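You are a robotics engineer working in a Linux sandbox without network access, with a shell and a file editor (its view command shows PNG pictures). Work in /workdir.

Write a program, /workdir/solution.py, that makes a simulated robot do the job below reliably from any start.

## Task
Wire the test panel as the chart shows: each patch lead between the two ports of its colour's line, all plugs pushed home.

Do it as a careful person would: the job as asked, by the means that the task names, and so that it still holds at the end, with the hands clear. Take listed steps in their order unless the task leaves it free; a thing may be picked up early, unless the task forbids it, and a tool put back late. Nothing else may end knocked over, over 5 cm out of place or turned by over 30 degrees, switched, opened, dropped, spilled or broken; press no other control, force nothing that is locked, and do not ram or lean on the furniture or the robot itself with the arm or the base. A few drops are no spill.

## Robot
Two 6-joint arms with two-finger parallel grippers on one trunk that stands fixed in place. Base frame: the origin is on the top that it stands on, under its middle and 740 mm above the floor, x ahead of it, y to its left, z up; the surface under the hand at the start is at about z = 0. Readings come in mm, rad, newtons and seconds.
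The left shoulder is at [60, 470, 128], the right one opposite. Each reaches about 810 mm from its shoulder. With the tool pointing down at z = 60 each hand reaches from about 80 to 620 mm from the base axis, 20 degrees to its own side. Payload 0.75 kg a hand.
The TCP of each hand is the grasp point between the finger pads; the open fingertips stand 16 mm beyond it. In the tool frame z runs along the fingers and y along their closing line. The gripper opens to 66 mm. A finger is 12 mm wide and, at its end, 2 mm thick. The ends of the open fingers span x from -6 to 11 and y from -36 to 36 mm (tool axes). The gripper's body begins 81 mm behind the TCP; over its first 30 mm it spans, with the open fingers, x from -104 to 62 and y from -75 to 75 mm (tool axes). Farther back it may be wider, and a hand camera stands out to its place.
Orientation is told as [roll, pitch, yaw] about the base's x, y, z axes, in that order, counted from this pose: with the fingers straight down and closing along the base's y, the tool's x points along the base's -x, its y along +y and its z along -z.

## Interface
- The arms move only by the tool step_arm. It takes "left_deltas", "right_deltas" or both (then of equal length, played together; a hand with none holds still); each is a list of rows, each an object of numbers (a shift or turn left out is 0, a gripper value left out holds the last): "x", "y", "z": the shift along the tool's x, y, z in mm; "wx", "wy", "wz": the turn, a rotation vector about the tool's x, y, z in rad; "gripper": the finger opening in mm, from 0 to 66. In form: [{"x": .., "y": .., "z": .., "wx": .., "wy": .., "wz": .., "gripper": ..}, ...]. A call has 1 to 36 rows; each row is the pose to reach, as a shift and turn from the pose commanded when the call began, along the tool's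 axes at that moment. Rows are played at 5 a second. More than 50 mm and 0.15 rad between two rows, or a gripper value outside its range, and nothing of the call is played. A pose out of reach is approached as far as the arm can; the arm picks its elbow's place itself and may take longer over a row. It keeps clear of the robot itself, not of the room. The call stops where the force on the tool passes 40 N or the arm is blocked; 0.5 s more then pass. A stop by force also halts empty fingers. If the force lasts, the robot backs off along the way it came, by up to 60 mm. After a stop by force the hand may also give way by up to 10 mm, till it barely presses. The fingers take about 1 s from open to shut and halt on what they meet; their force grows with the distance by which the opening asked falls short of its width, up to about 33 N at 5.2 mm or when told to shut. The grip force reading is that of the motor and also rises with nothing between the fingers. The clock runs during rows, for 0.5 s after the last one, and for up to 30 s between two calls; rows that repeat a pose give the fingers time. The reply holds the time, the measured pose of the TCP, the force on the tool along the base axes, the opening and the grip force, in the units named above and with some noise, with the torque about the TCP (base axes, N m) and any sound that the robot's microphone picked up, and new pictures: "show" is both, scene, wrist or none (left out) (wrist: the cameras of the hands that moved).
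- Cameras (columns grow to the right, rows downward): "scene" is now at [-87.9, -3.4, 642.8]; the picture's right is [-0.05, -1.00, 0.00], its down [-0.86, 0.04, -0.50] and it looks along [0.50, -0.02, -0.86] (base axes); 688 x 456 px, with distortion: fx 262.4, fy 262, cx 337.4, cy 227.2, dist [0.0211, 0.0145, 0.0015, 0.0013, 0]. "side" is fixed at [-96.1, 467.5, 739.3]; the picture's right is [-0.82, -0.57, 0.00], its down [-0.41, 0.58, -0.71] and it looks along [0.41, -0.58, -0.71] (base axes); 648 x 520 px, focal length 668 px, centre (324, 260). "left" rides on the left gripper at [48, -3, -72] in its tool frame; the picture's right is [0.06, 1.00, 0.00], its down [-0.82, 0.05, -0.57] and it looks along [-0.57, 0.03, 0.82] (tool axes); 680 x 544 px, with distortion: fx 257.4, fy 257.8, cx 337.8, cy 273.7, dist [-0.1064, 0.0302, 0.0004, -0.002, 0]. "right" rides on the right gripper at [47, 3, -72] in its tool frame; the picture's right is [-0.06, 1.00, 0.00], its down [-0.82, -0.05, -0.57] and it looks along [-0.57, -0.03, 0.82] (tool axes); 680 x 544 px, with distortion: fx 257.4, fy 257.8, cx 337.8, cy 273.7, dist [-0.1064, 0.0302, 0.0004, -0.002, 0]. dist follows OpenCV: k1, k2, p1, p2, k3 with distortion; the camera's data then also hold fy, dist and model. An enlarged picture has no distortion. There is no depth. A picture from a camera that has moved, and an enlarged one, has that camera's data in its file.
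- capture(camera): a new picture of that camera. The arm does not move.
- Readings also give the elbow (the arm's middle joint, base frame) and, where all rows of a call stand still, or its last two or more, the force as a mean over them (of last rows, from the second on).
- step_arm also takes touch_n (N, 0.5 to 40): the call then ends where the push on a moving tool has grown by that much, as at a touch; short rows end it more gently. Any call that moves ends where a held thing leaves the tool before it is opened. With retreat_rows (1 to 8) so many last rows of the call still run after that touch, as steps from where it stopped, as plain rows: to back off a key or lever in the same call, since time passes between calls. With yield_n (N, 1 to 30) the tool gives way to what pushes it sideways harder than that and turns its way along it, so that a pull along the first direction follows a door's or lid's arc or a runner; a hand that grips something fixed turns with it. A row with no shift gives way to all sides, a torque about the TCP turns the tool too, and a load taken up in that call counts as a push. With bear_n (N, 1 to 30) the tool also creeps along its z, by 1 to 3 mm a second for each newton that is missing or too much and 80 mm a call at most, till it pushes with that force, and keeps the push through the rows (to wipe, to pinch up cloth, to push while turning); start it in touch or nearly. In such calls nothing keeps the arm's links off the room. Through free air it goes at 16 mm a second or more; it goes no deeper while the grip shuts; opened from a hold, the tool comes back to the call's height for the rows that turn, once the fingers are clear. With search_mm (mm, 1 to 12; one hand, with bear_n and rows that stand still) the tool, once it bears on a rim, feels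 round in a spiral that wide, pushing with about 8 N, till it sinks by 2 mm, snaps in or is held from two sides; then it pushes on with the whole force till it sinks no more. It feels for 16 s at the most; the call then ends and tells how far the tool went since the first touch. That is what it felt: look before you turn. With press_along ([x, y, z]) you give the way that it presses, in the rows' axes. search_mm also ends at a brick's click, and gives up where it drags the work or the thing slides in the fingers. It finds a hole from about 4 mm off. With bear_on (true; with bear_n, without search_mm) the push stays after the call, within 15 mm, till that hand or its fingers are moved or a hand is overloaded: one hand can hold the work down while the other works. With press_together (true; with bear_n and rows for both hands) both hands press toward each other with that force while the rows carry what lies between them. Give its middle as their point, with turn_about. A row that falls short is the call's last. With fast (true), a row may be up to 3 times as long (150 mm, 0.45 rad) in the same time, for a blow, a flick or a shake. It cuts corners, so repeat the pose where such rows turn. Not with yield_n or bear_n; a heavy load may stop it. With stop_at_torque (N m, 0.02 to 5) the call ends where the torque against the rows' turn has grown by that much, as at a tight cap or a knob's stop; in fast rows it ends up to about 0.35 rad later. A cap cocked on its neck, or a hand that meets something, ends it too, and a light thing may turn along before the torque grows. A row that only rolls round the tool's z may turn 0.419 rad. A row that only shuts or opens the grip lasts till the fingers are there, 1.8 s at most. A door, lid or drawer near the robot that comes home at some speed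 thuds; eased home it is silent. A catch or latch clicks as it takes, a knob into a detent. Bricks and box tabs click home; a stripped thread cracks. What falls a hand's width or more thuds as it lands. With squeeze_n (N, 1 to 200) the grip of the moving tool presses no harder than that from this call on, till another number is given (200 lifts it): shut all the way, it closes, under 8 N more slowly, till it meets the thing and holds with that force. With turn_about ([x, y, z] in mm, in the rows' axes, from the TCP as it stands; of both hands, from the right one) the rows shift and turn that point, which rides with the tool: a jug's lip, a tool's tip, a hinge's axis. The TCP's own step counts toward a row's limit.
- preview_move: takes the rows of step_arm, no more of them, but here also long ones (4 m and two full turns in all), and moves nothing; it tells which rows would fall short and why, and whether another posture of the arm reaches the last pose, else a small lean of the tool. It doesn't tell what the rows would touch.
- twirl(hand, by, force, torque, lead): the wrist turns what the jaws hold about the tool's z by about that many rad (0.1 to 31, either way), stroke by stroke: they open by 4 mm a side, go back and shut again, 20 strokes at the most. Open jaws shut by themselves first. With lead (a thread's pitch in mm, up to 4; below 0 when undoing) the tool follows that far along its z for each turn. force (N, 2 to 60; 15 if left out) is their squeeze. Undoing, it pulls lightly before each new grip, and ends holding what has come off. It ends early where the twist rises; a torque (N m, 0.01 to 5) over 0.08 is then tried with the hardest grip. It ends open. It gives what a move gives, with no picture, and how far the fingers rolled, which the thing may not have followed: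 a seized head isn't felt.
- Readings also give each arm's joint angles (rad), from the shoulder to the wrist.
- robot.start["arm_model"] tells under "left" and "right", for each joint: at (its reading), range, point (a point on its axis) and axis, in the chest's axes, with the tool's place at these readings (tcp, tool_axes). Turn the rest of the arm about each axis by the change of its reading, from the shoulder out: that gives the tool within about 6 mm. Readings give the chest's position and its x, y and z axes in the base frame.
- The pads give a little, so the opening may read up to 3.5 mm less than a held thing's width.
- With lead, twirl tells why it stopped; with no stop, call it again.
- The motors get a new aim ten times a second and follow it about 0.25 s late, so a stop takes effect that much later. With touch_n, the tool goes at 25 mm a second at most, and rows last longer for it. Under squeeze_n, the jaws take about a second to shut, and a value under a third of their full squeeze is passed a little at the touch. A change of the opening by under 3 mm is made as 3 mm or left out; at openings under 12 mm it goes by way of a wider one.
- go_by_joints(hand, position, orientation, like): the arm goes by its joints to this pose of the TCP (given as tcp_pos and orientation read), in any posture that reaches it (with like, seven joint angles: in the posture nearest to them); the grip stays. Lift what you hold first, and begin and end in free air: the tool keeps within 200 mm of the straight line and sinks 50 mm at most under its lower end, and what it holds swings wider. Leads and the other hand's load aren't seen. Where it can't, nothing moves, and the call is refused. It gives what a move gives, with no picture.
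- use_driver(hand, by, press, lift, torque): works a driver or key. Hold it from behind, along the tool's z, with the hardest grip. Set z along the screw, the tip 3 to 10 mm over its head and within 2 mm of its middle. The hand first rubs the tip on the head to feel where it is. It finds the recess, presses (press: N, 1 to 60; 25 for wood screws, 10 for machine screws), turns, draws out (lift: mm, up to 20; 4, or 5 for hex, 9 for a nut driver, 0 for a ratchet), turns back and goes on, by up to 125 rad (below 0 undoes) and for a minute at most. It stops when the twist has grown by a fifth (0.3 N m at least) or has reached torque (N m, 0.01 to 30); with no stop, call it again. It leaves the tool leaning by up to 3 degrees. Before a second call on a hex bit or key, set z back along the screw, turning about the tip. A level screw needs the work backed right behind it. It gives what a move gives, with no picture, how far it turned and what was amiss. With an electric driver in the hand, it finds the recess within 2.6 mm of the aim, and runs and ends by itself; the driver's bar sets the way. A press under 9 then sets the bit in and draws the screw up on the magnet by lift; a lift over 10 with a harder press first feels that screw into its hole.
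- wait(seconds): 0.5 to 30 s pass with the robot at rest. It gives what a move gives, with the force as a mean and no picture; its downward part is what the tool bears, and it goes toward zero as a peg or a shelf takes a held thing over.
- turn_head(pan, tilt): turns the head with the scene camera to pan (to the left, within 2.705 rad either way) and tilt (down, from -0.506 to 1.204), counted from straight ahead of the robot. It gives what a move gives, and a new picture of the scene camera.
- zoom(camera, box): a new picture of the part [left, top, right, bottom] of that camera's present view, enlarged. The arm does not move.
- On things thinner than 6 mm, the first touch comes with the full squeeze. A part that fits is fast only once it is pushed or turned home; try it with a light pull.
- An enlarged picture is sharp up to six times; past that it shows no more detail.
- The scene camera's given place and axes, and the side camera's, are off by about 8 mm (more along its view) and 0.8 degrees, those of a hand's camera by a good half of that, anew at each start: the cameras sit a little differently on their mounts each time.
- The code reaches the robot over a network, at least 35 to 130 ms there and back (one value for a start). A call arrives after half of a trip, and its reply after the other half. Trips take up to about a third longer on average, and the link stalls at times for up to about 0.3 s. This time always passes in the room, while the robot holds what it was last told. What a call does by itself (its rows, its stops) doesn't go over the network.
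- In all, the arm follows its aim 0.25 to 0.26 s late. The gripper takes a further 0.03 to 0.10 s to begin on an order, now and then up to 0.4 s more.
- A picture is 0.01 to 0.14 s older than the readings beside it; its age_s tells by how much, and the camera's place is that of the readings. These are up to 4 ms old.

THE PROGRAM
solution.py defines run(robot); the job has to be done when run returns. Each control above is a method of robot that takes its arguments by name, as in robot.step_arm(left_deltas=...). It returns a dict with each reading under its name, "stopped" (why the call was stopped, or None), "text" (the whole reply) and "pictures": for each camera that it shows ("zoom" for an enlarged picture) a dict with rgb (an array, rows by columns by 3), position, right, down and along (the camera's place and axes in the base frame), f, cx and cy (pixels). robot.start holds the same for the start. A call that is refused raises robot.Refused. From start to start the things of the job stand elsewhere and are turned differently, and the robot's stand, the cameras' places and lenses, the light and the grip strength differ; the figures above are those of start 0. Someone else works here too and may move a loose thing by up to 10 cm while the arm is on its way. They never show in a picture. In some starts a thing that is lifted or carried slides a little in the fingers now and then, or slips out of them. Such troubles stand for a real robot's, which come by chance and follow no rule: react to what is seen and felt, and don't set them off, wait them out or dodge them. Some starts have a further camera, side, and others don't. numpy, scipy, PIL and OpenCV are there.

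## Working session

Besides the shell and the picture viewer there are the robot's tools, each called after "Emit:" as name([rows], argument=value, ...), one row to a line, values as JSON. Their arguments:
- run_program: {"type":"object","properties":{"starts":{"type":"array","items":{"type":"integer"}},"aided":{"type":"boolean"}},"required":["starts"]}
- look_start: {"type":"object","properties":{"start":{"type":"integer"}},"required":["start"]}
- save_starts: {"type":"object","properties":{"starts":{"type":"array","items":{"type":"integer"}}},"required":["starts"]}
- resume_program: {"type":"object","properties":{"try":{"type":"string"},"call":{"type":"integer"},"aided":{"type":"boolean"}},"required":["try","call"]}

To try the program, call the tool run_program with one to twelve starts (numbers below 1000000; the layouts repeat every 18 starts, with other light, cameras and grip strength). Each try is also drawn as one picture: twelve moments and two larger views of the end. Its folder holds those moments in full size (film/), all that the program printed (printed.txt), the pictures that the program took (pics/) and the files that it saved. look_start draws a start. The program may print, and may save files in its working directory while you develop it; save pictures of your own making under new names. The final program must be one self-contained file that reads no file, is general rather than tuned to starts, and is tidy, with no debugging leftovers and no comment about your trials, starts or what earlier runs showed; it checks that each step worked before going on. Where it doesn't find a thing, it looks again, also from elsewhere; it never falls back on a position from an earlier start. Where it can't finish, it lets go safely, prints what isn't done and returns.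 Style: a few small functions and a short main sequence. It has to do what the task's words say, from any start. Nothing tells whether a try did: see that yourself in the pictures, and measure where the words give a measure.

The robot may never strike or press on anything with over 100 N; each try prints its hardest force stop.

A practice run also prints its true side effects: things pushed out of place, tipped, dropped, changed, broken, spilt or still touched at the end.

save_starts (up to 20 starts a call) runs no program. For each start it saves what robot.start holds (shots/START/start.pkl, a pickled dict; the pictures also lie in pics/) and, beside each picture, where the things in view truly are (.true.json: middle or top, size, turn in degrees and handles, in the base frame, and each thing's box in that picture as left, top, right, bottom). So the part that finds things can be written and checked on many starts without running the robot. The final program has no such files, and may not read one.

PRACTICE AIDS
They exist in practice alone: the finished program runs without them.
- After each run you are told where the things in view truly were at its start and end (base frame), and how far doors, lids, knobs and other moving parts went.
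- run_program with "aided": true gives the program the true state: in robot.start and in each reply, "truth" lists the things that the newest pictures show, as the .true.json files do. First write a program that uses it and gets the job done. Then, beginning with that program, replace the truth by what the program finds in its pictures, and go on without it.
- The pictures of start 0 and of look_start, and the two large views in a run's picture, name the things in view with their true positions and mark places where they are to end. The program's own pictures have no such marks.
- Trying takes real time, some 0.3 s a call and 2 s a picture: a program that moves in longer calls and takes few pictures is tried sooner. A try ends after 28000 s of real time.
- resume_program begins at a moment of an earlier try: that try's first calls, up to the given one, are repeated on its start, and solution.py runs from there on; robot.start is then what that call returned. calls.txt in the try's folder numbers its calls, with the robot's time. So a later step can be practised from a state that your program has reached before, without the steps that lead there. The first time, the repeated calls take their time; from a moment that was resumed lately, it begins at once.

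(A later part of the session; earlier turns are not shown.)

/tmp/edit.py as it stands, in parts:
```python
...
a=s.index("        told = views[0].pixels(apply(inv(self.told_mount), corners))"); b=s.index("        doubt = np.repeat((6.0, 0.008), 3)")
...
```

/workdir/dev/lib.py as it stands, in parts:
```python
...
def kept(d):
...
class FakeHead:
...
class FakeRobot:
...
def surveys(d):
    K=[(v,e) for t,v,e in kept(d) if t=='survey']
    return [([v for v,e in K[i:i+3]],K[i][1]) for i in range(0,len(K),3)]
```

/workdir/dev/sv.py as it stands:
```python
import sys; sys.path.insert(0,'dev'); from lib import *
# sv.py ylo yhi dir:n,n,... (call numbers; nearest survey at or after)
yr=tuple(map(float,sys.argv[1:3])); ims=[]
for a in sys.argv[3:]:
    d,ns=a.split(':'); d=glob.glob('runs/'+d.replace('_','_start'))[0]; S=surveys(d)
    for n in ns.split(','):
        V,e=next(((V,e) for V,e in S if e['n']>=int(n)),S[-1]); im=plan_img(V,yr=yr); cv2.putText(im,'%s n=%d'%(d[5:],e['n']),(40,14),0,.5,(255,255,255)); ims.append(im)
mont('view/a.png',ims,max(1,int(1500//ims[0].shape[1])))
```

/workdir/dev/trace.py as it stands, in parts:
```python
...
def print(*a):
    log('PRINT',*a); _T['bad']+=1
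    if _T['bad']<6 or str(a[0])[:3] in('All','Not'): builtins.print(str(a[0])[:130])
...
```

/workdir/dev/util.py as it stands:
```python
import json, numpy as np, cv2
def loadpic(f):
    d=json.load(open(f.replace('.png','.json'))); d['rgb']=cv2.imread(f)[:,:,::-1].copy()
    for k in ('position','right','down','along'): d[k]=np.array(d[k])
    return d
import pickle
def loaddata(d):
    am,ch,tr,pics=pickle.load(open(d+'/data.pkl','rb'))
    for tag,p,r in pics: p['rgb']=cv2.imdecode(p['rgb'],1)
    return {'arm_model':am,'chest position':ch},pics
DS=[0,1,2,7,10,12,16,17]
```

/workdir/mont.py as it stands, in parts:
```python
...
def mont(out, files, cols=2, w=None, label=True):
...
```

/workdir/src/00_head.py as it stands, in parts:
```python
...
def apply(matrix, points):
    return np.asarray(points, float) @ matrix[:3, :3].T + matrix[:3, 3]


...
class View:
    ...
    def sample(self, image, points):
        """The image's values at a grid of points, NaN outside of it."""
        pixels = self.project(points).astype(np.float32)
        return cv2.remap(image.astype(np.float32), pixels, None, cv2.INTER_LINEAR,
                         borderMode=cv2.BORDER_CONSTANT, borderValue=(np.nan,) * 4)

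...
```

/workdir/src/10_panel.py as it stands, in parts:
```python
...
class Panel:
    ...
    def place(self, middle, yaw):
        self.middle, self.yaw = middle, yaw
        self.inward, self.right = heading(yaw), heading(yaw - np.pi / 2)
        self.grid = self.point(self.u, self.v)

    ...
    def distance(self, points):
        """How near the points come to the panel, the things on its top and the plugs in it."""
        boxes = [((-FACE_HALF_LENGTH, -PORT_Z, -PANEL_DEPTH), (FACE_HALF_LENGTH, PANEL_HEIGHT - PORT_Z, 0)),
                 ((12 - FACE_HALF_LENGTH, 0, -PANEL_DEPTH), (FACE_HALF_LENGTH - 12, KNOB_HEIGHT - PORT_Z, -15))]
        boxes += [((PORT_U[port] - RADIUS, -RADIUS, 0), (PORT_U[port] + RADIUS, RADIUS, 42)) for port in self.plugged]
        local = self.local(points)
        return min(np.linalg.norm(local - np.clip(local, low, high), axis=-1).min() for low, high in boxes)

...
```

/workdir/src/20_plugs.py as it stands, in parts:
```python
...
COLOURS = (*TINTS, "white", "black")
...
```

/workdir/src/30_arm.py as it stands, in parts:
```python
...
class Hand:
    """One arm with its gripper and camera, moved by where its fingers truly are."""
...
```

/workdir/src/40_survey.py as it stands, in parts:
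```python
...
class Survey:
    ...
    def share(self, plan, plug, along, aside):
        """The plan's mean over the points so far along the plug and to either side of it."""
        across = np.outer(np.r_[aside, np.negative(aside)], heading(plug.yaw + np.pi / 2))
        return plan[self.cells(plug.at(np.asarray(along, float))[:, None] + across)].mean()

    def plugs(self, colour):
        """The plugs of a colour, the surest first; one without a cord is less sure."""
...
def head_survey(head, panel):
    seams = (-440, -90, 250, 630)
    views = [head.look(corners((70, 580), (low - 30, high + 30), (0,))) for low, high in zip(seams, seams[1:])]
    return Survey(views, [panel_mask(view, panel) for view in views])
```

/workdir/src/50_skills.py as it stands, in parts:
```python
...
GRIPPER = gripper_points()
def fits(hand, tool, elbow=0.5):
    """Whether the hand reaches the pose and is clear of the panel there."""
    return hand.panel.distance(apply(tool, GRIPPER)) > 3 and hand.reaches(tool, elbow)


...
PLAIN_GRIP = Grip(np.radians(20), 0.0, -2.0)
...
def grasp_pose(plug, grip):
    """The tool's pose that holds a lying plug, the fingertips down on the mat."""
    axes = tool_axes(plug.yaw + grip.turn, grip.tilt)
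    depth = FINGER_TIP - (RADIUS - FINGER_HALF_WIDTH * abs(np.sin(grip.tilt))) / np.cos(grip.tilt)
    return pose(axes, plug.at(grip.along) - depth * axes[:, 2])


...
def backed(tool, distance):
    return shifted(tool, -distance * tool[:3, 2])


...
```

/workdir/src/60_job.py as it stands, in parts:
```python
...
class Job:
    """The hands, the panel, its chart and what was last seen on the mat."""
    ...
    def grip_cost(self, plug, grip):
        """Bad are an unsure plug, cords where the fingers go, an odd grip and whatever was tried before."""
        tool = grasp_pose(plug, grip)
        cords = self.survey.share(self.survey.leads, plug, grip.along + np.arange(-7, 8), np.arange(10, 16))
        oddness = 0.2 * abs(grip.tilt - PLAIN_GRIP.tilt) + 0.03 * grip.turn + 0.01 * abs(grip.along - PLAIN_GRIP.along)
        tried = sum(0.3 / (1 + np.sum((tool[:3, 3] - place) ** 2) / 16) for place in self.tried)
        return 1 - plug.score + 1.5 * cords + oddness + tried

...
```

Emit:
run_program(starts=[36,38,39,40,41,42,43,46,48,49,50,53])

```text
start 36: the program ran to its end; ended at 1074 s after 724 calls; force stops 0; side effects: none; picture: runs/019_start36/film.png
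truly, at the start (base frame, mm): red patch lead middle [216.0, -22.0, 4.0]; red panel plug middle [316.0, -25.0, 6.0], turned -101.0 degrees; red panel plug middle [301.0, -69.0, 7.0], turned -106.0 degrees; yellow patch lead middle [141.0, 160.0, 3.0]; yellow panel plug middle [237.0, 188.0, 7.0], turned -88.0 degrees; yellow panel plug middle [239.0, 139.0, 7.0], turned -89.0 degrees; green patch lead middle [218.0, 36.0, 4.0]; green panel plug middle [313.0, 68.0, 6.0], turned -82.0 degrees; green panel plug middle [315.0, 24.0, 7.0], turned -86.0 degrees; blue patch lead middle [314.0, -284.0, 3.0]; blue panel plug middle [413.0, -282.0, 7.0], turned -103.0 degrees; blue panel plug middle [403.0, -329.0, 7.0], turned -103.0 degrees; white patch lead middle [231.0, 120.0, 3.0]; white panel plug middle [326.0, 150.0, 7.0], turned -87.0 degrees; white panel plug middle [329.0, 102.0, 7.0], turned -86.0 degrees; black patch lead middle [224.0, -145.0, 3.0]
truly, at the end (base frame, mm): red patch lead middle [283.0, 194.0, 30.0]; red panel plug middle [371.0, 226.0, 42.0], turned 90.0 degrees; red panel plug middle [372.0, 180.0, 42.0], turned -89.0 degrees; yellow patch lead middle [286.0, 64.0, 22.0]; yellow panel plug middle [373.0, 136.0, 42.0], turned -89.0 degrees; yellow panel plug middle [376.0, 0.0, 42.0], turned -89.0 degrees; green patch lead middle [297.0, -137.0, 21.0]; green panel plug middle [377.0, -44.0, 42.0], turned -89.0 degrees; green panel plug middle [381.0, -224.0, 42.0], turned -89.0 degrees; blue patch lead middle [320.0, -139.0, 33.0]; blue panel plug middle [379.0, -134.0, 42.0], turned -89.0 degrees; blue panel plug middle [379.0, -180.0, 42.0], turned -89.0 degrees; white patch lead middle [288.0, -24.0, 21.0]; white panel plug middle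 [375.0, 46.0, 42.0], turned -89.0 degrees; white panel plug middle [378.0, -90.0, 42.0], turned -89.0 degrees; black patch lead middle [291.0, 182.0, 41.0]
wire: the left hand was stopped: stopped in row 8 (left hand): the held thing left the tool; the commanded pose is now the measure
All twelve plugs are home.

start 38: the simulator could not run this start; take another

start 39: the program ran to its end; ended at 1009 s after 687 calls; force stops 2, the hardest at 41 N; side effects: none; picture: runs/019_start39/film.png
truly, at the start (base frame, mm): red patch lead middle [223.0, 27.0, 4.0]; red panel plug middle [322.0, 12.0, 7.0], turned -113.0 degrees; red panel plug middle [303.0, -32.0, 7.0], turned -113.0 degrees; yellow patch lead middle [233.0, 307.0, 3.0]; yellow panel plug middle [329.0, 331.0, 7.0], turned -90.0 degrees; yellow panel plug middle [329.0, 283.0, 7.0], turned -90.0 degrees; green patch lead middle [217.0, 66.0, 3.0]; green panel plug middle [308.0, 104.0, 7.0], turned -81.0 degrees; green panel plug middle [316.0, 57.0, 7.0], turned -82.0 degrees; blue patch lead middle [211.0, -167.0, 3.0]; blue panel plug middle [310.0, -158.0, 7.0], turned -99.0 degrees; blue panel plug middle [303.0, -205.0, 7.0], turned -99.0 degrees; white patch lead middle [201.0, 204.0, 3.0]; white panel plug middle [299.0, 193.0, 7.0], turned -110.0 degrees; white panel plug middle [283.0, 148.0, 7.0], turned -110.0 degrees; black patch lead middle [230.0, -103.0, 3.0]
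truly, at the end (base frame, mm): red patch lead middle [273.0, 196.0, 24.0]; red panel plug middle [350.0, 206.0, 10.0], turned -106.0 degrees; red panel plug middle [374.0, 197.0, 42.0], turned -89.0 degrees; yellow patch lead middle [286.0, 83.0, 22.0]; yellow panel plug middle [375.0, 153.0, 42.0], turned -89.0 degrees; yellow panel plug middle [376.0, 17.0, 42.0], turned -89.0 degrees; green patch lead middle [297.0, -116.0, 38.0]; green panel plug middle [377.0, -27.0, 42.0], turned -89.0 degrees; green panel plug middle [379.0, -207.0, 42.0], turned 90.0 degrees; blue patch lead middle [287.0, -151.0, 19.0]; blue panel plug middle [378.0, -117.0, 42.0], turned -89.0 degrees; blue panel plug middle [378.0, -163.0, 42.0], turned -89.0 degrees; white patch lead middle [288.0, -9.0, 22.0]; white panel plug middle [376.0, 63.0, 42.0], turned -89.0 degrees; white panel plug middle [377.0, -73.0, 42.0], turned -90.0 degrees; black patch lead middle [292.0, 199.0, 41.0]
wire: the red plug is no longer where it was seen
wire: the red plug is no longer where it was seen
wire: the red plug is no longer where it was seen
wire: the red plug is no longer where it was seen
wire: the red plug is no longer where it was seen
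Not done: port 2 (red)

start 40: the simulator could not run this start; take another

start 41: the program ran to its end; ended at 983 s after 687 calls; force stops 0; side effects: none; picture: runs/019_start41/film.png
truly, at the start (base frame, mm): red patch lead middle [272.0, -17.0, 3.0]; red panel plug middle [362.0, 25.0, 7.0], turned -79.0 degrees; red panel plug middle [371.0, -22.0, 7.0], turned -79.0 degrees; yellow patch lead middle [299.0, 331.0, 3.0]; yellow panel plug middle [399.0, 328.0, 7.0], turned -105.0 degrees; yellow panel plug middle [386.0, 282.0, 7.0], turned -105.0 degrees; green patch lead middle [288.0, 82.0, 3.0]; green panel plug middle [378.0, 123.0, 7.0], turned -79.0 degrees; green panel plug middle [387.0, 76.0, 7.0], turned -79.0 degrees; blue patch lead middle [284.0, -246.0, 3.0]; blue panel plug middle [364.0, -186.0, 7.0], turned -67.0 degrees; blue panel plug middle [382.0, -230.0, 7.0], turned -67.0 degrees; white patch lead middle [192.0, 147.0, 3.0]; white panel plug middle [291.0, 141.0, 7.0], turned -107.0 degrees; white panel plug middle [277.0, 95.0, 7.0], turned -107.0 degrees; black patch lead middle [201.0, -43.0, 4.0]
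truly, at the end (base frame, mm): red patch lead middle [338.0, 183.0, 38.0]; red panel plug middle [426.0, 218.0, 42.0], turned 89.0 degrees; red panel plug middle [426.0, 172.0, 42.0], turned -91.0 degrees; yellow patch lead middle [335.0, 61.0, 22.0]; yellow panel plug middle [425.0, 128.0, 42.0], turned -91.0 degrees; yellow panel plug middle [423.0, -8.0, 42.0], turned -91.0 degrees; green patch lead middle [340.0, -140.0, 23.0]; green panel plug middle [423.0, -52.0, 42.0], turned -91.0 degrees; green panel plug middle [420.0, -232.0, 42.0], turned -91.0 degrees; blue patch lead middle [336.0, -182.0, 16.0]; blue panel plug middle [422.0, -142.0, 42.0], turned -91.0 degrees; blue panel plug middle [421.0, -188.0, 42.0], turned -91.0 degrees; white patch lead middle [334.0, -30.0, 22.0]; white panel plug middle [424.0, 38.0, 42.0], turned -91.0 degrees; white panel plug middle [422.0, -98.0, 42.0], turned -91.0 degrees; black patch lead middle [344.0, 177.0, 42.0]
All twelve plugs are home.

start 42: the simulator could not run this start; take another

start 43: the program ran to its end; ended at 1206 s after 792 calls; force stops 1, the hardest at 47 N; side effects: none; picture: runs/019_start43/film.png
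truly, at the start (base frame, mm): red patch lead middle [233.0, -30.0, 5.0]; red panel plug middle [336.0, -40.0, 7.0], turned -111.0 degrees; red panel plug middle [313.0, -83.0, 6.0], turned -109.0 degrees; yellow patch lead middle [218.0, 214.0, 3.0]; yellow panel plug middle [310.0, 251.0, 7.0], turned -82.0 degrees; yellow panel plug middle [317.0, 204.0, 7.0], turned -82.0 degrees; green patch lead middle [244.0, -11.0, 4.0]; green panel plug middle [316.0, 56.0, 6.0], turned -62.0 degrees; green panel plug middle [341.0, 15.0, 6.0], turned -59.0 degrees; blue patch lead middle [177.0, -256.0, 3.0]; blue panel plug middle [268.0, -215.0, 7.0], turned -80.0 degrees; blue panel plug middle [276.0, -262.0, 7.0], turned -80.0 degrees; white patch lead middle [199.0, 119.0, 3.0]; white panel plug middle [294.0, 148.0, 7.0], turned -87.0 degrees; white panel plug middle [297.0, 100.0, 7.0], turned -87.0 degrees; black patch lead middle [206.0, -137.0, 3.0]
truly, at the end (base frame, mm): red patch lead middle [277.0, 212.0, 22.0]; red panel plug middle [317.0, 133.0, 7.0], turned 46.0 degrees; red panel plug middle [388.0, 193.0, 42.0], turned 90.0 degrees; yellow patch lead middle [299.0, 34.0, 22.0]; yellow panel plug middle [388.0, 103.0, 42.0], turned -90.0 degrees; yellow panel plug middle [388.0, -33.0, 42.0], turned -90.0 degrees; green patch lead middle [304.0, -169.0, 29.0]; green panel plug middle [388.0, -77.0, 42.0], turned -90.0 degrees; green panel plug middle [388.0, -257.0, 42.0], turned -90.0 degrees; blue patch lead middle [301.0, -207.0, 20.0]; blue panel plug middle [388.0, -167.0, 42.0], turned -90.0 degrees; blue panel plug middle [388.0, -213.0, 42.0], turned -90.0 degrees; white patch lead middle [299.0, -57.0, 23.0]; white panel plug middle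 [388.0, 13.0, 42.0], turned -90.0 degrees; white panel plug middle [388.0, -123.0, 42.0], turned -90.0 degrees; black patch lead middle [306.0, 150.0, 41.0]
wire: the right hand cannot reach [ 322. -175.   50.]
put_down: the right hand cannot reach [ 297. -174.   51.]
All twelve plugs are home.

start 46: the program ran to its end; ended at 1146 s after 750 calls; force stops 0; side effects: none; picture: runs/019_start46/film.png
truly, at the start (base frame, mm): red patch lead middle [286.0, -78.0, 3.0]; red panel plug middle [380.0, -46.0, 7.0], turned -85.0 degrees; red panel plug middle [384.0, -93.0, 7.0], turned -85.0 degrees; yellow patch lead middle [234.0, 283.0, 3.0]; yellow panel plug middle [327.0, 248.0, 7.0], turned -124.0 degrees; yellow panel plug middle [300.0, 208.0, 7.0], turned -124.0 degrees; green patch lead middle [288.0, 15.0, 3.0]; green panel plug middle [373.0, 67.0, 7.0], turned -72.0 degrees; green panel plug middle [387.0, 21.0, 7.0], turned -72.0 degrees; blue patch lead middle [240.0, -236.0, 3.0]; blue panel plug middle [335.0, -206.0, 7.0], turned -86.0 degrees; blue panel plug middle [338.0, -254.0, 7.0], turned -86.0 degrees; white patch lead middle [281.0, 136.0, 3.0]; white panel plug middle [374.0, 170.0, 7.0], turned -84.0 degrees; white panel plug middle [379.0, 123.0, 7.0], turned -84.0 degrees; black patch lead middle [294.0, -150.0, 3.0]
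truly, at the end (base frame, mm): red patch lead middle [369.0, 221.0, 45.0]; red panel plug middle [436.0, 197.0, 42.0], turned 88.0 degrees; red panel plug middle [431.0, 141.0, 12.0], turned 46.0 degrees; yellow patch lead middle [342.0, 39.0, 22.0]; yellow panel plug middle [433.0, 107.0, 42.0], turned -91.0 degrees; yellow panel plug middle [430.0, -29.0, 42.0], turned -92.0 degrees; green patch lead middle [343.0, -162.0, 26.0]; green panel plug middle [428.0, -73.0, 42.0], turned -91.0 degrees; green panel plug middle [424.0, -253.0, 42.0], turned -92.0 degrees; blue patch lead middle [337.0, -197.0, 17.0]; blue panel plug middle [426.0, -163.0, 42.0], turned -91.0 degrees; blue panel plug middle [425.0, -209.0, 42.0], turned -92.0 degrees; white patch lead middle [340.0, -50.0, 22.0]; white panel plug middle [431.0, 17.0, 42.0], turned -91.0 degrees; white panel plug middle [427.0, -119.0, 42.0], turned -92.0 degrees; black patch lead middle [376.0, 151.0, 47.0]
All twelve plugs are home.

start 48: the program ran to its end; ended at 1106 s after 757 calls; force stops 0; side effects: none; picture: runs/019_start48/film.png
truly, at the start (base frame, mm): red patch lead middle [228.0, -67.0, 3.0]; red panel plug middle [324.0, -38.0, 7.0], turned -87.0 degrees; red panel plug middle [326.0, -86.0, 7.0], turned -87.0 degrees; yellow patch lead middle [249.0, 253.0, 3.0]; yellow panel plug middle [348.0, 249.0, 7.0], turned -106.0 degrees; yellow panel plug middle [335.0, 203.0, 7.0], turned -106.0 degrees; green patch lead middle [214.0, 69.0, 3.0]; green panel plug middle [313.0, 65.0, 7.0], turned -106.0 degrees; green panel plug middle [299.0, 19.0, 7.0], turned -106.0 degrees; blue patch lead middle [214.0, -234.0, 4.0]; blue panel plug middle [308.0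, -237.0, 6.0], turned -108.0 degrees; blue panel plug middle [306.0, -283.0, 7.0], turned -106.0 degrees; white patch lead middle [244.0, 140.0, 3.0]; white panel plug middle [343.0, 151.0, 7.0], turned -97.0 degrees; white panel plug middle [337.0, 104.0, 7.0], turned -97.0 degrees; black patch lead middle [205.0, -173.0, 4.0]
truly, at the end (base frame, mm): red patch lead middle [298.0, 168.0, 31.0]; red panel plug middle [388.0, 147.0, 42.0], turned -90.0 degrees; red panel plug middle [388.0, 193.0, 42.0], turned 90.0 degrees; yellow patch lead middle [299.0, 34.0, 22.0]; yellow panel plug middle [388.0, 103.0, 42.0], turned -90.0 degrees; yellow panel plug middle [388.0, -33.0, 42.0], turned -90.0 degrees; green patch lead middle [304.0, -169.0, 27.0]; green panel plug middle [388.0, -77.0, 42.0], turned -90.0 degrees; green panel plug middle [388.0, -257.0, 42.0], turned -90.0 degrees; blue patch lead middle [301.0, -205.0, 20.0]; blue panel plug middle [388.0, -167.0, 42.0], turned -90.0 degrees; blue panel plug middle [388.0, -213.0, 42.0], turned -90.0 degrees; white patch lead middle [300.0, -57.0, 22.0]; white panel plug middle [388.0, 13.0, 42.0], turned -90.0 degrees; white panel plug middle [388.0, -123.0, 42.0], turned -90.0 degrees; black patch lead middle [308.0, 152.0, 45.0]
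All twelve plugs are home.

start 49: the simulator could not run this start; take another

start 50: the program ran to its end; ended at 1083 s after 729 calls; force stops 1, the hardest at 41 N; side effects: none; picture: runs/019_start50/film.png
truly, at the start (base frame, mm): red patch lead middle [241.0, 11.0, 3.0]; red panel plug middle [338.0, 34.0, 7.0], turned -91.0 degrees; red panel plug middle [337.0, -14.0, 7.0], turned -91.0 degrees; yellow patch lead middle [245.0, 287.0, 4.0]; yellow panel plug middle [344.0, 328.0, 6.0], turned -75.0 degrees; yellow panel plug middle [337.0, 272.0, 7.0], turned -82.0 degrees; green patch lead middle [294.0, 88.0, 3.0]; green panel plug middle [390.0, 111.0, 7.0], turned -90.0 degrees; green panel plug middle [390.0, 63.0, 7.0], turned -90.0 degrees; blue patch lead middle [272.0, -238.0, 3.0]; blue panel plug middle [352.0, -179.0, 7.0], turned -68.0 degrees; blue panel plug middle [370.0, -224.0, 7.0], turned -68.0 degrees; white patch lead middle [276.0, 225.0, 3.0]; white panel plug middle [375.0, 219.0, 7.0], turned -108.0 degrees; white panel plug middle [361.0, 173.0, 7.0], turned -107.0 degrees; black patch lead middle [278.0, -71.0, 3.0]
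truly, at the end (base frame, mm): red patch lead middle [390.0, 238.0, 55.0]; red panel plug middle [422.0, 229.0, 42.0], turned 92.0 degrees; red panel plug middle [423.0, 184.0, 42.0], turned -90.0 degrees; yellow patch lead middle [337.0, 68.0, 21.0]; yellow panel plug middle [424.0, 139.0, 42.0], turned -88.0 degrees; yellow panel plug middle [428.0, 3.0, 42.0], turned -88.0 degrees; green patch lead middle [349.0, -135.0, 25.0]; green panel plug middle [430.0, -41.0, 42.0], turned -88.0 degrees; green panel plug middle [435.0, -221.0, 42.0], turned -89.0 degrees; blue patch lead middle [348.0, -176.0, 17.0]; blue panel plug middle [432.0, -131.0, 42.0], turned -88.0 degrees; blue panel plug middle [434.0, -177.0, 42.0], turned -88.0 degrees; white patch lead middle [341.0, -23.0, 22.0]; white panel plug middle [427.0, 49.0, 42.0], turned -88.0 degrees; white panel plug middle [431.0, -87.0, 42.0], turned -89.0 degrees; black patch lead middle [366.0, 182.0, 44.0]
All twelve plugs are home.

start 53: the program ran to its end; ended at 1111 s after 710 calls; force stops 0; side effects: none; picture: runs/019_start53/film.png
truly, at the start (base frame, mm): red patch lead middle [211.0, -51.0, 3.0]; red panel plug middle [310.0, -42.0, 7.0], turned -98.0 degrees; red panel plug middle [303.0, -89.0, 7.0], turned -98.0 degrees; yellow patch lead middle [166.0, 233.0, 3.0]; yellow panel plug middle [264.0, 251.0, 7.0], turned -93.0 degrees; yellow panel plug middle [261.0, 203.0, 7.0], turned -93.0 degrees; green patch lead middle [246.0, 33.0, 3.0]; green panel plug middle [343.0, 52.0, 7.0], turned -93.0 degrees; green panel plug middle [341.0, 4.0, 7.0], turned -93.0 degrees; blue patch lead middle [365.0, -346.0, 3.0]; blue panel plug middle [440.0, -288.0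, 7.0], turned -58.0 degrees; blue panel plug middle [466.0, -328.0, 7.0], turned -58.0 degrees; white patch lead middle [233.0, 112.0, 3.0]; white panel plug middle [319.0, 162.0, 7.0], turned -73.0 degrees; white panel plug middle [332.0, 116.0, 7.0], turned -73.0 degrees; black patch lead middle [202.0, -188.0, 3.0]
truly, at the end (base frame, mm): red patch lead middle [332.0, 245.0, 37.0]; red panel plug middle [385.0, 230.0, 42.0], turned 86.0 degrees; red panel plug middle [384.0, 184.0, 42.0], turned -91.0 degrees; yellow patch lead middle [292.0, 73.0, 22.0]; yellow panel plug middle [383.0, 140.0, 42.0], turned -91.0 degrees; yellow panel plug middle [380.0, 4.0, 42.0], turned -92.0 degrees; green patch lead middle [295.0, -129.0, 21.0]; green panel plug middle [379.0, -40.0, 42.0], turned -91.0 degrees; green panel plug middle [374.0, -220.0, 42.0], turned -92.0 degrees; blue patch lead middle [333.0, -101.0, 23.0]; blue panel plug middle [376.0, -130.0, 42.0], turned -91.0 degrees; blue panel plug middle [375.0, -175.0, 42.0], turned -92.0 degrees; white patch lead middle [291.0, -18.0, 22.0]; white panel plug middle [381.0, 50.0, 42.0], turned -91.0 degrees; white panel plug middle [377.0, -86.0, 42.0], turned -92.0 degrees; black patch lead middle [306.0, 190.0, 60.0]
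All twelve plugs are home.
```

```bash
cd /workdir; ls -d runs/019*; for s in 36 39 41 43 46 48 50 53; do echo "--- $s $(tail -1 runs/019_start$s/log.txt)"; grep -E "!!|PRINT|DRAG|hand survey|push False" runs/019_start$s/log.txt | cut -c1-210|head -7; done; for s in 39 43 46; do echo "=== $s"; sed -n '/== WIRE 2 red/,$p' runs/019_start$s/log.txt | grep -E "==|seen|take|push|!!|lay" | cut -c1-130 | head -16; done
```

```text
runs/019_start36
runs/019_start38
runs/019_start39
runs/019_start40
runs/019_start41
runs/019_start42
runs/019_start43
runs/019_start46
runs/019_start48
runs/019_start49
runs/019_start50
runs/019_start53
--- 36 [724 1071s p249] END real 1564 cpu 100
[177 259s p74]   DRAG left [ 331.2 -174.6   16. ] [-58.6  -1.1   0. ]
[183 279s p74]    !! stopped in row 8 (left hand): the held thing left the tool; the commanded pose is now the measured one []
[184 281s p74] PRINT wire: the left hand was stopped: stopped in row 8 (left hand): the held thing left the tool; the commanded pose is now the measured one
[190 289s p78]   DRAG right [ 336.8 -168.    16.7] [-72.9  -1.3   0. ]
[724 1071s p249] PRINT All twelve plugs are home.
--- 39 [687 1006s p255] END real 1516 cpu 101
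[494 727s p176]    !! stopped in row 1 (left hand): the force on the tool passed its limit at 40 N (the readings are from after the stop); the commanded pose is now the measured one []
[538 790s p191] PRINT wire: the red plug is no longer where it was seen
[546 803s p196] PRINT wire: the red plug is no longer where it was seen
[556 819s p202] PRINT wire: the red plug is no longer where it was seen
[566 836s p208] PRINT wire: the red plug is no longer where it was seen
[574 849s p213] PRINT wire: the red plug is no longer where it was seen
[582 862s p218] PRINT wire: the red plug is no longer where it was seen
--- 41 [687 980s p237] END real 1560 cpu 96
[687 980s p237] PRINT All twelve plugs are home.
--- 43 [792 1203s p270] END real 1655 cpu 105
[136 218s p61]    !! stopped in row 1 (right hand): the force on the tool passed its limit at 47 N (the readings are from after the stop); the commanded pose is now the measured one []
[220 334s p85]    push False 0:0.2 0:-1.3 0:-2.6 0:-4.3 0:-4.5 3:-4.8 6:-5.4 9:-12.3 9:-20.0 9:-27.6 9:-34.2 9:-34.1 12:-34.1 15:-34.5 18:-34.7 21:-35.6 21:-36.1 -2:-36.7 [ -0.5  -1.1 -36.7]
[229 346s p90] PRINT wire: the right hand cannot reach [ 322. -175.   50.]
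[229 346s p90] PRINT put_down: the right hand cannot reach [ 297. -174.   51.]
[630 957s p219]   DRAG left [346.8 139.7  16.9] [-80.3   1.2   0. ]
[637 982s p219]    !! None ['heard: pop']
[792 1203s p270] PRINT All twelve plugs are home.
--- 46 [750 1143s p254] END real 1607 cpu 102
[579 867s p199]   DRAG left [371.  152.4  16.9] [-67.4   0.8   0. ]
[586 892s p199]    !! None ['heard: pop']
[643 978s p218] hand survey left 366.960083867882 60.0
[646 987s p219] hand survey left 366.960083867882 200.0
[649 995s p220] hand survey left 366.960083867882 340.0
[652 1002s p221] hand survey left 366.960083867882 480.0
[750 1143s p254] PRINT All twelve plugs are home.
--- 48 [757 1104s p254] END real 1594 cpu 104
[673 993s p225]    push False 0:-1.0 0:-2.2 0:-3.2 0:-3.9 3:-6.0 3:-6.6 6:-9.7 6:-9.7 9:-9.8 12:-9.9 15:-10.1 18:-10.3 21:-11.3 21:-11.6 -2:-11.4 [  0.3  -0.9 -11.4]
[757 1104s p254] PRINT All twelve plugs are home.
--- 50 [729 1080s p251] END real 1580 cpu 102
[191 286s p80]    push False 0:0.8 0:0.9 3:0.8 6:0.7 9:0.6 12:0.2 -2:1.8 [-0.2 -1.6  1.8]
[210 312s p87]    push False 0:1.2 3:1.1 6:1.0 9:0.8 12:0.8 -2:2.3 [-0.8 -1.8  2.3]
[639 954s p220]    !! stopped in row 1 (left hand): the force on the tool passed its limit at 41 N (the readings are from after the stop); the commanded pose is now the measured one []
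[729 1080s p251] PRINT All twelve plugs are home.
--- 53 [710 1108s p245] END real 1604 cpu 100
[555 871s p194]   DRAG left [335.8 180.5  16.9] [-75.1   0.9   0. ]
[710 1108s p245] PRINT All twelve plugs are home.
=== 39
[483 711s p171] == WIRE 2 red
[486 711s p174]   seen red(377,442,43|0.96) red(399,407,-7|0.93) red(446,-442,184|0.74)
[486 711s p174]   take left red(377,442,43|0.96) [20.  0.] -2.0
[494 727s p176]    !! stopped in row 1 (left hand): the force on the tool passed its limit at 40 N (the readings are from after th
[527 772s p185]    push True 0:-0.8 0:-1.8 0:-2.6 0:-3.1 3:-5.2 3:-8.6 3:-9.8 3:-9.9 6:-10.4 9:-10.7 12:-11.4 15:-15.6* 15:-15.9 -
[531 780s p186] == WIRE 1 red
[534 780s p189]   seen red(354,202,33|0.92) red(446,-442,185|0.74)
[534 780s p189]   take left red(354,202,33|0.92) [38.  0.] -7.0
[538 790s p191] PRINT wire: the red plug is no longer where it was seen
[541 797s p192] == WIRE 1 red
[544 797s p195]   seen red(357,201,28|0.89) red(446,-442,185|0.74)
[544 797s p195]   take left red(357,201,28|0.89) [38.  0.] -7.0
[546 803s p196] PRINT wire: the red plug is no longer where it was seen
[549 810s p197] == WIRE 1 red
[552 810s p200]   seen red(357,201,28|0.89) red(446,-442,184|0.74)
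[552 810s p200]   take left red(357,201,28|0.89) [38.  0.] -7.0
=== 43
[578 886s p201] == WIRE 2 red
[581 886s p204]   seen red(363,394,54|0.96) red(400,357,-6|0.93)
[581 886s p204]   take left red(363,394,54|0.96) [20.  0.] -2.0
[623 948s p215]    push True 0:0.8 0:-0.2 0:-0.5 3:-2.5 3:-4.1 3:-4.9 3:-5.4 6:-8.1 6:-8.8 6:-9.1 9:-9.9 9:-10.0 12:-10.3 15:-14.4
[627 957s p216] == WIRE 1 red
[630 957s p219]   seen red(368,158,47|0.90) red(336,142,-173|0.65)
[637 982s p219]    !! None ['heard: pop']
[643 991s p222]   seen red(331,156,21|0.97) red(300,158,44|0.89)
[643 991s p222]   take left red(331,156,21|0.97) [20.  0.] -2.0
[685 1051s p233]    push True 0:0.8 0:-0.6 0:-1.9 0:-2.3 3:-3.3 3:-4.3 3:-4.6 6:-7.6 6:-8.3 6:-9.0 9:-9.8 9:-10.1 12:-13.3* 12:-14
[689 1060s p234] == WIRE 4 black
[692 1060s p237]   seen black(368,494,57|0.95) black(402,441,-7|0.91) black(269,-431,-80|0.74)
[692 1060s p237]   take left black(402,441,-7|0.91) [20.  0.] -2.0
[732 1120s p248]    push True 0:-0.4 0:-1.9 0:-2.0 3:-4.4 3:-5.4 3:-5.8 6:-8.6 6:-9.2 9:-9.7 12:-10.5 12:-10.7 15:-15.0* 15:-15.0 
[736 1128s p249] == WIRE 0 black
[739 1128s p252]   seen black(295,332,79|0.97) black(269,-430,-79|0.74)
=== 46
[528 799s p181] == WIRE 2 red
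[531 799s p184]   seen red(398,438,47|0.92) red(405,371,-28|0.92)
[531 799s p184]   take left red(398,438,47|0.92) [20.  0.] -2.0
[572 859s p195]    push True 0:0.2 0:-0.0 3:-2.4 3:-3.2 3:-4.5 3:-5.0 6:-5.2 9:-9.1 9:-9.8 9:-10.2 12:-10.9 15:-13.0 15:-15.3* 15:
[576 867s p196] == WIRE 1 red
[579 867s p199]   seen red(386,175,60|0.93)
[586 892s p199]    !! None ['heard: pop']
[592 901s p202]   seen red(333,182,70|0.97) red(369,181,37|0.96)
[592 901s p202]   take left red(333,182,70|0.97) [20.  0.] -2.0
[634 962s p213]    push True 0:0.4 0:-0.9 0:-2.1 0:-2.3 3:-4.2 3:-5.3 3:-5.6 6:-8.3 6:-9.3 6:-9.5 9:-9.8 12:-10.4 15:-13.4* 15:-15
[638 971s p214] == WIRE 4 black
[641 971s p217]   seen black(326,-430,-81|0.74) black(413,-405,58|0.70)
[643 978s p218]   seen
[646 987s p219]   seen
[649 995s p220]   seen
[652 1002s p221]   seen black(389,498,43|0.94)
```

```bash
cd /workdir && for s in 38 40 42 49; do ls runs/019_start$s | tr '\n' ' '; echo; tail -4 runs/019_start$s/log.txt | cut -c1-200; done; python3 dev/sv.py 0 620 019_39:486,534 019_43:581,630 019_46:531,579,641 019_53:510,555
```

```text
log.txt pics printed.txt solution.py 
[46 46s p32]   seen green(398,105,-4|0.98) green(395,58,-4|0.97)
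[46 46s p32]   seen white(399,175,8|0.98) white(392,223,8|0.97)
[46 46s p32]   seen yellow(318,187,6|0.98) yellow(324,139,6|0.98)
[46 46s p32]   seen red(365,25,-1|0.97) red(365,-23,-1|0.97) red(499,-439,-152|0.63)
log.txt pics printed.txt solution.py 
[52 56s p37]    sight red(319,-31,-17|0.95) moved 0.9
[54 58s p38]    sight red(319,-31,-17|0.94) moved 0.2
[60 67s p38]    width 11.6 [-2.2  0.  13.7]
[66 87s p38]   lay left red(400,365,0|0.00)
log.txt pics printed.txt solution.py 
[50 44s p36]   take left red(374,67,-8|0.97) [20.  0.] -2.0
[52 53s p37]    sight red(375,67,-8|0.96) moved 0.8
[54 55s p38]    sight red(375,67,-8|0.96) moved 0.1
[60 65s p38]    width 11.5 [-1.6  0.  13.5]
log.txt pics printed.txt solution.py 
[50 45s p36]   take left red(388,-29,-3|0.97) [20.  0.] -2.0
[52 54s p37]    sight red(389,-28,-3|0.96) moved 0.6
[54 56s p38]    sight red(389,-28,-3|0.96) moved 0.1
[60 65s p38]    width 11.4 [-1.7  0.  13.3]
```

View /workdir/view/a.png

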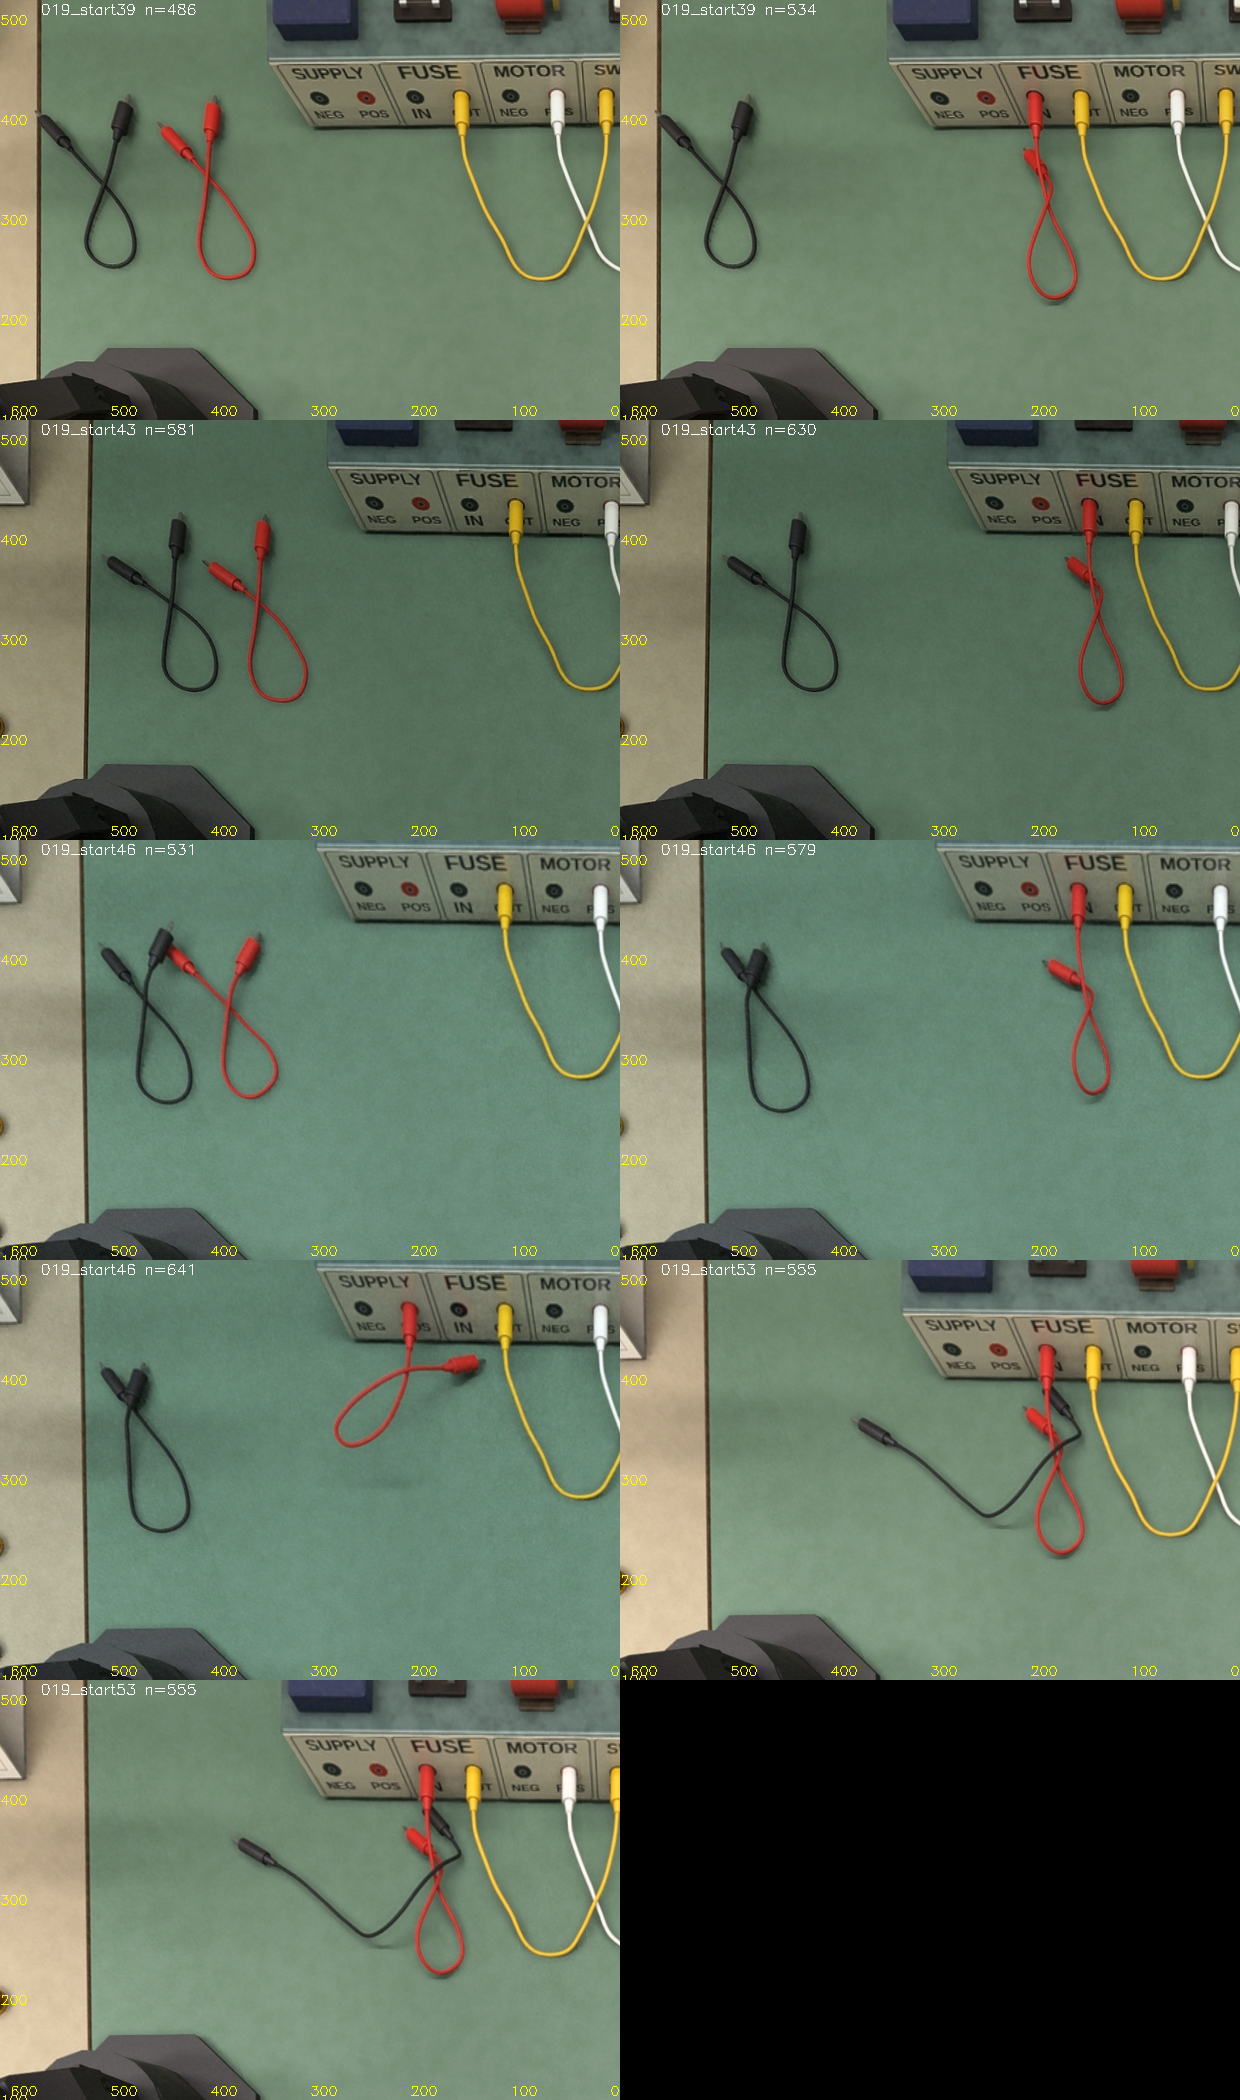

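```bash
cd /workdir && free -m; cat /sys/fs/cgroup/memory.max /sys/fs/cgroup/memory.events /sys/fs/cgroup/memory.peak 2>/dev/null; cat runs/019_start38/printed.txt; cat >> dev/lib.py <<'EOF'
def job_at(d,n,start=0):
    d=glob.glob('runs/'+d.replace('_','_start'))[0]
    P=[v for t,v,e in kept(d) if t=='panel'][0]; V,e=next((V,e) for V,e in surveys(d) if e['n']>=n)
    P.place(e['middle'],e['yaw']); P.plugged=e['plugged']
    R=FakeRobot(start); H=[Hand(R,s) for s in ('left','right')]
    for h in H: h.panel=P
    J=Job.__new__(Job); J.hands,J.panel,J.tried=H,P,[]; J.chart='black red red yellow black white yellow green white blue blue green'.split()
    J.survey=head_survey(FakeHead(V),P)
    return J
EOF
cat > /tmp/c.py <<'EOF'
import sys; sys.path.insert(0,'dev'); from lib import *
import resource
J=job_at('019_39',486)
for p in J.survey.plugs('red'):
    print(p.centre,J.grip_cost(p,PLAIN_GRIP),[(fits(J.hands[0],backed(grasp_pose(p,PLAIN_GRIP),d)),J.panel.distance(apply(backed(grasp_pose(p,PLAIN_GRIP),d),GRIPPER)).round()) for d in (0,20,40,65)])
print(resource.getrusage(0).ru_maxrss/1e3)
EOF
python3 /tmp/c.py
```

```text
               total        used        free      shared  buff/cache   available
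Mem:            3984         367        3113          13         735        3617
Swap:              0           0           0
[376.53 442.48   6.5 ] 0.0358573614467832 [(np.True_, np.float64(40.0)), (np.True_, np.float64(42.0)), (np.True_, np.float64(51.0)), (np.True_, np.float64(58.0))]
[398.71 407.41   6.5 ] 0.5212253589137694 [(np.True_, np.float64(32.0)), (np.True_, np.float64(44.0)), (np.True_, np.float64(53.0)), (np.True_, np.float64(71.0))]
[ 445.91 -441.57    6.5 ] 1.4587685053370045 [(False, np.float64(127.0)), (False, np.float64(128.0)), (False, np.float64(133.0)), (False, np.float64(142.0))]
332.048
```

```bash
cd /workdir && cat > /tmp/c.py <<'EOF'
import sys; sys.path.insert(0,'dev'); from lib import *
ims=[]
for d,n in (('019_39',486),('019_43',581),('019_46',531)):
    J=job_at(d,n); S=J.survey
    im=np.uint8(np.clip(sum(S.plans[c][...,None]*PAL[c] for c in PAL),0,255))
    ph=np.uint8(np.nan_to_num(S.views[2].sample(S.views[2].rgb,S.GRID)))[:,:,::-1]
    for x in (ph,im): ims.append(cv2.resize(x[270:400,760:1030][::-1,::-1],None,fx=2.5,fy=2.5,interpolation=cv2.INTER_NEAREST))
    for p in S.plugs('red')[:2]: print(p.centre,{c:round(float(S.share(S.plans[c],p,np.arange(-9,6),np.arange(10,16))),2) for c in COLOURS})
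mont('view/a.png',ims,2)
EOF
python3 /tmp/c.py
```

```text
[376.53 442.48   6.5 ] {'red': 0.0, 'yellow': 0.0, 'green': 0.0, 'blue': 0.0, 'white': 0.0, 'black': 0.0}
[398.71 407.41   6.5 ] {'red': 0.0, 'yellow': 0.0, 'green': 0.0, 'blue': 0.0, 'white': 0.04, 'black': 0.28}
[362.79 393.98   6.5 ] {'red': 0.0, 'yellow': 0.0, 'green': 0.0, 'blue': 0.0, 'white': 0.0, 'black': 0.0}
[400.54 356.88   6.5 ] {'red': 0.0, 'yellow': 0.0, 'green': 0.0, 'blue': 0.0, 'white': 0.01, 'black': 0.21}
[398.28 437.6    6.5 ] {'red': 0.0, 'yellow': 0.0, 'green': 0.0, 'blue': 0.0, 'white': 0.0, 'black': 0.06}
[404.66 371.39   6.5 ] {'red': 0.02, 'yellow': 0.0, 'green': 0.0, 'blue': 0.0, 'white': 0.05, 'black': 0.3}
```

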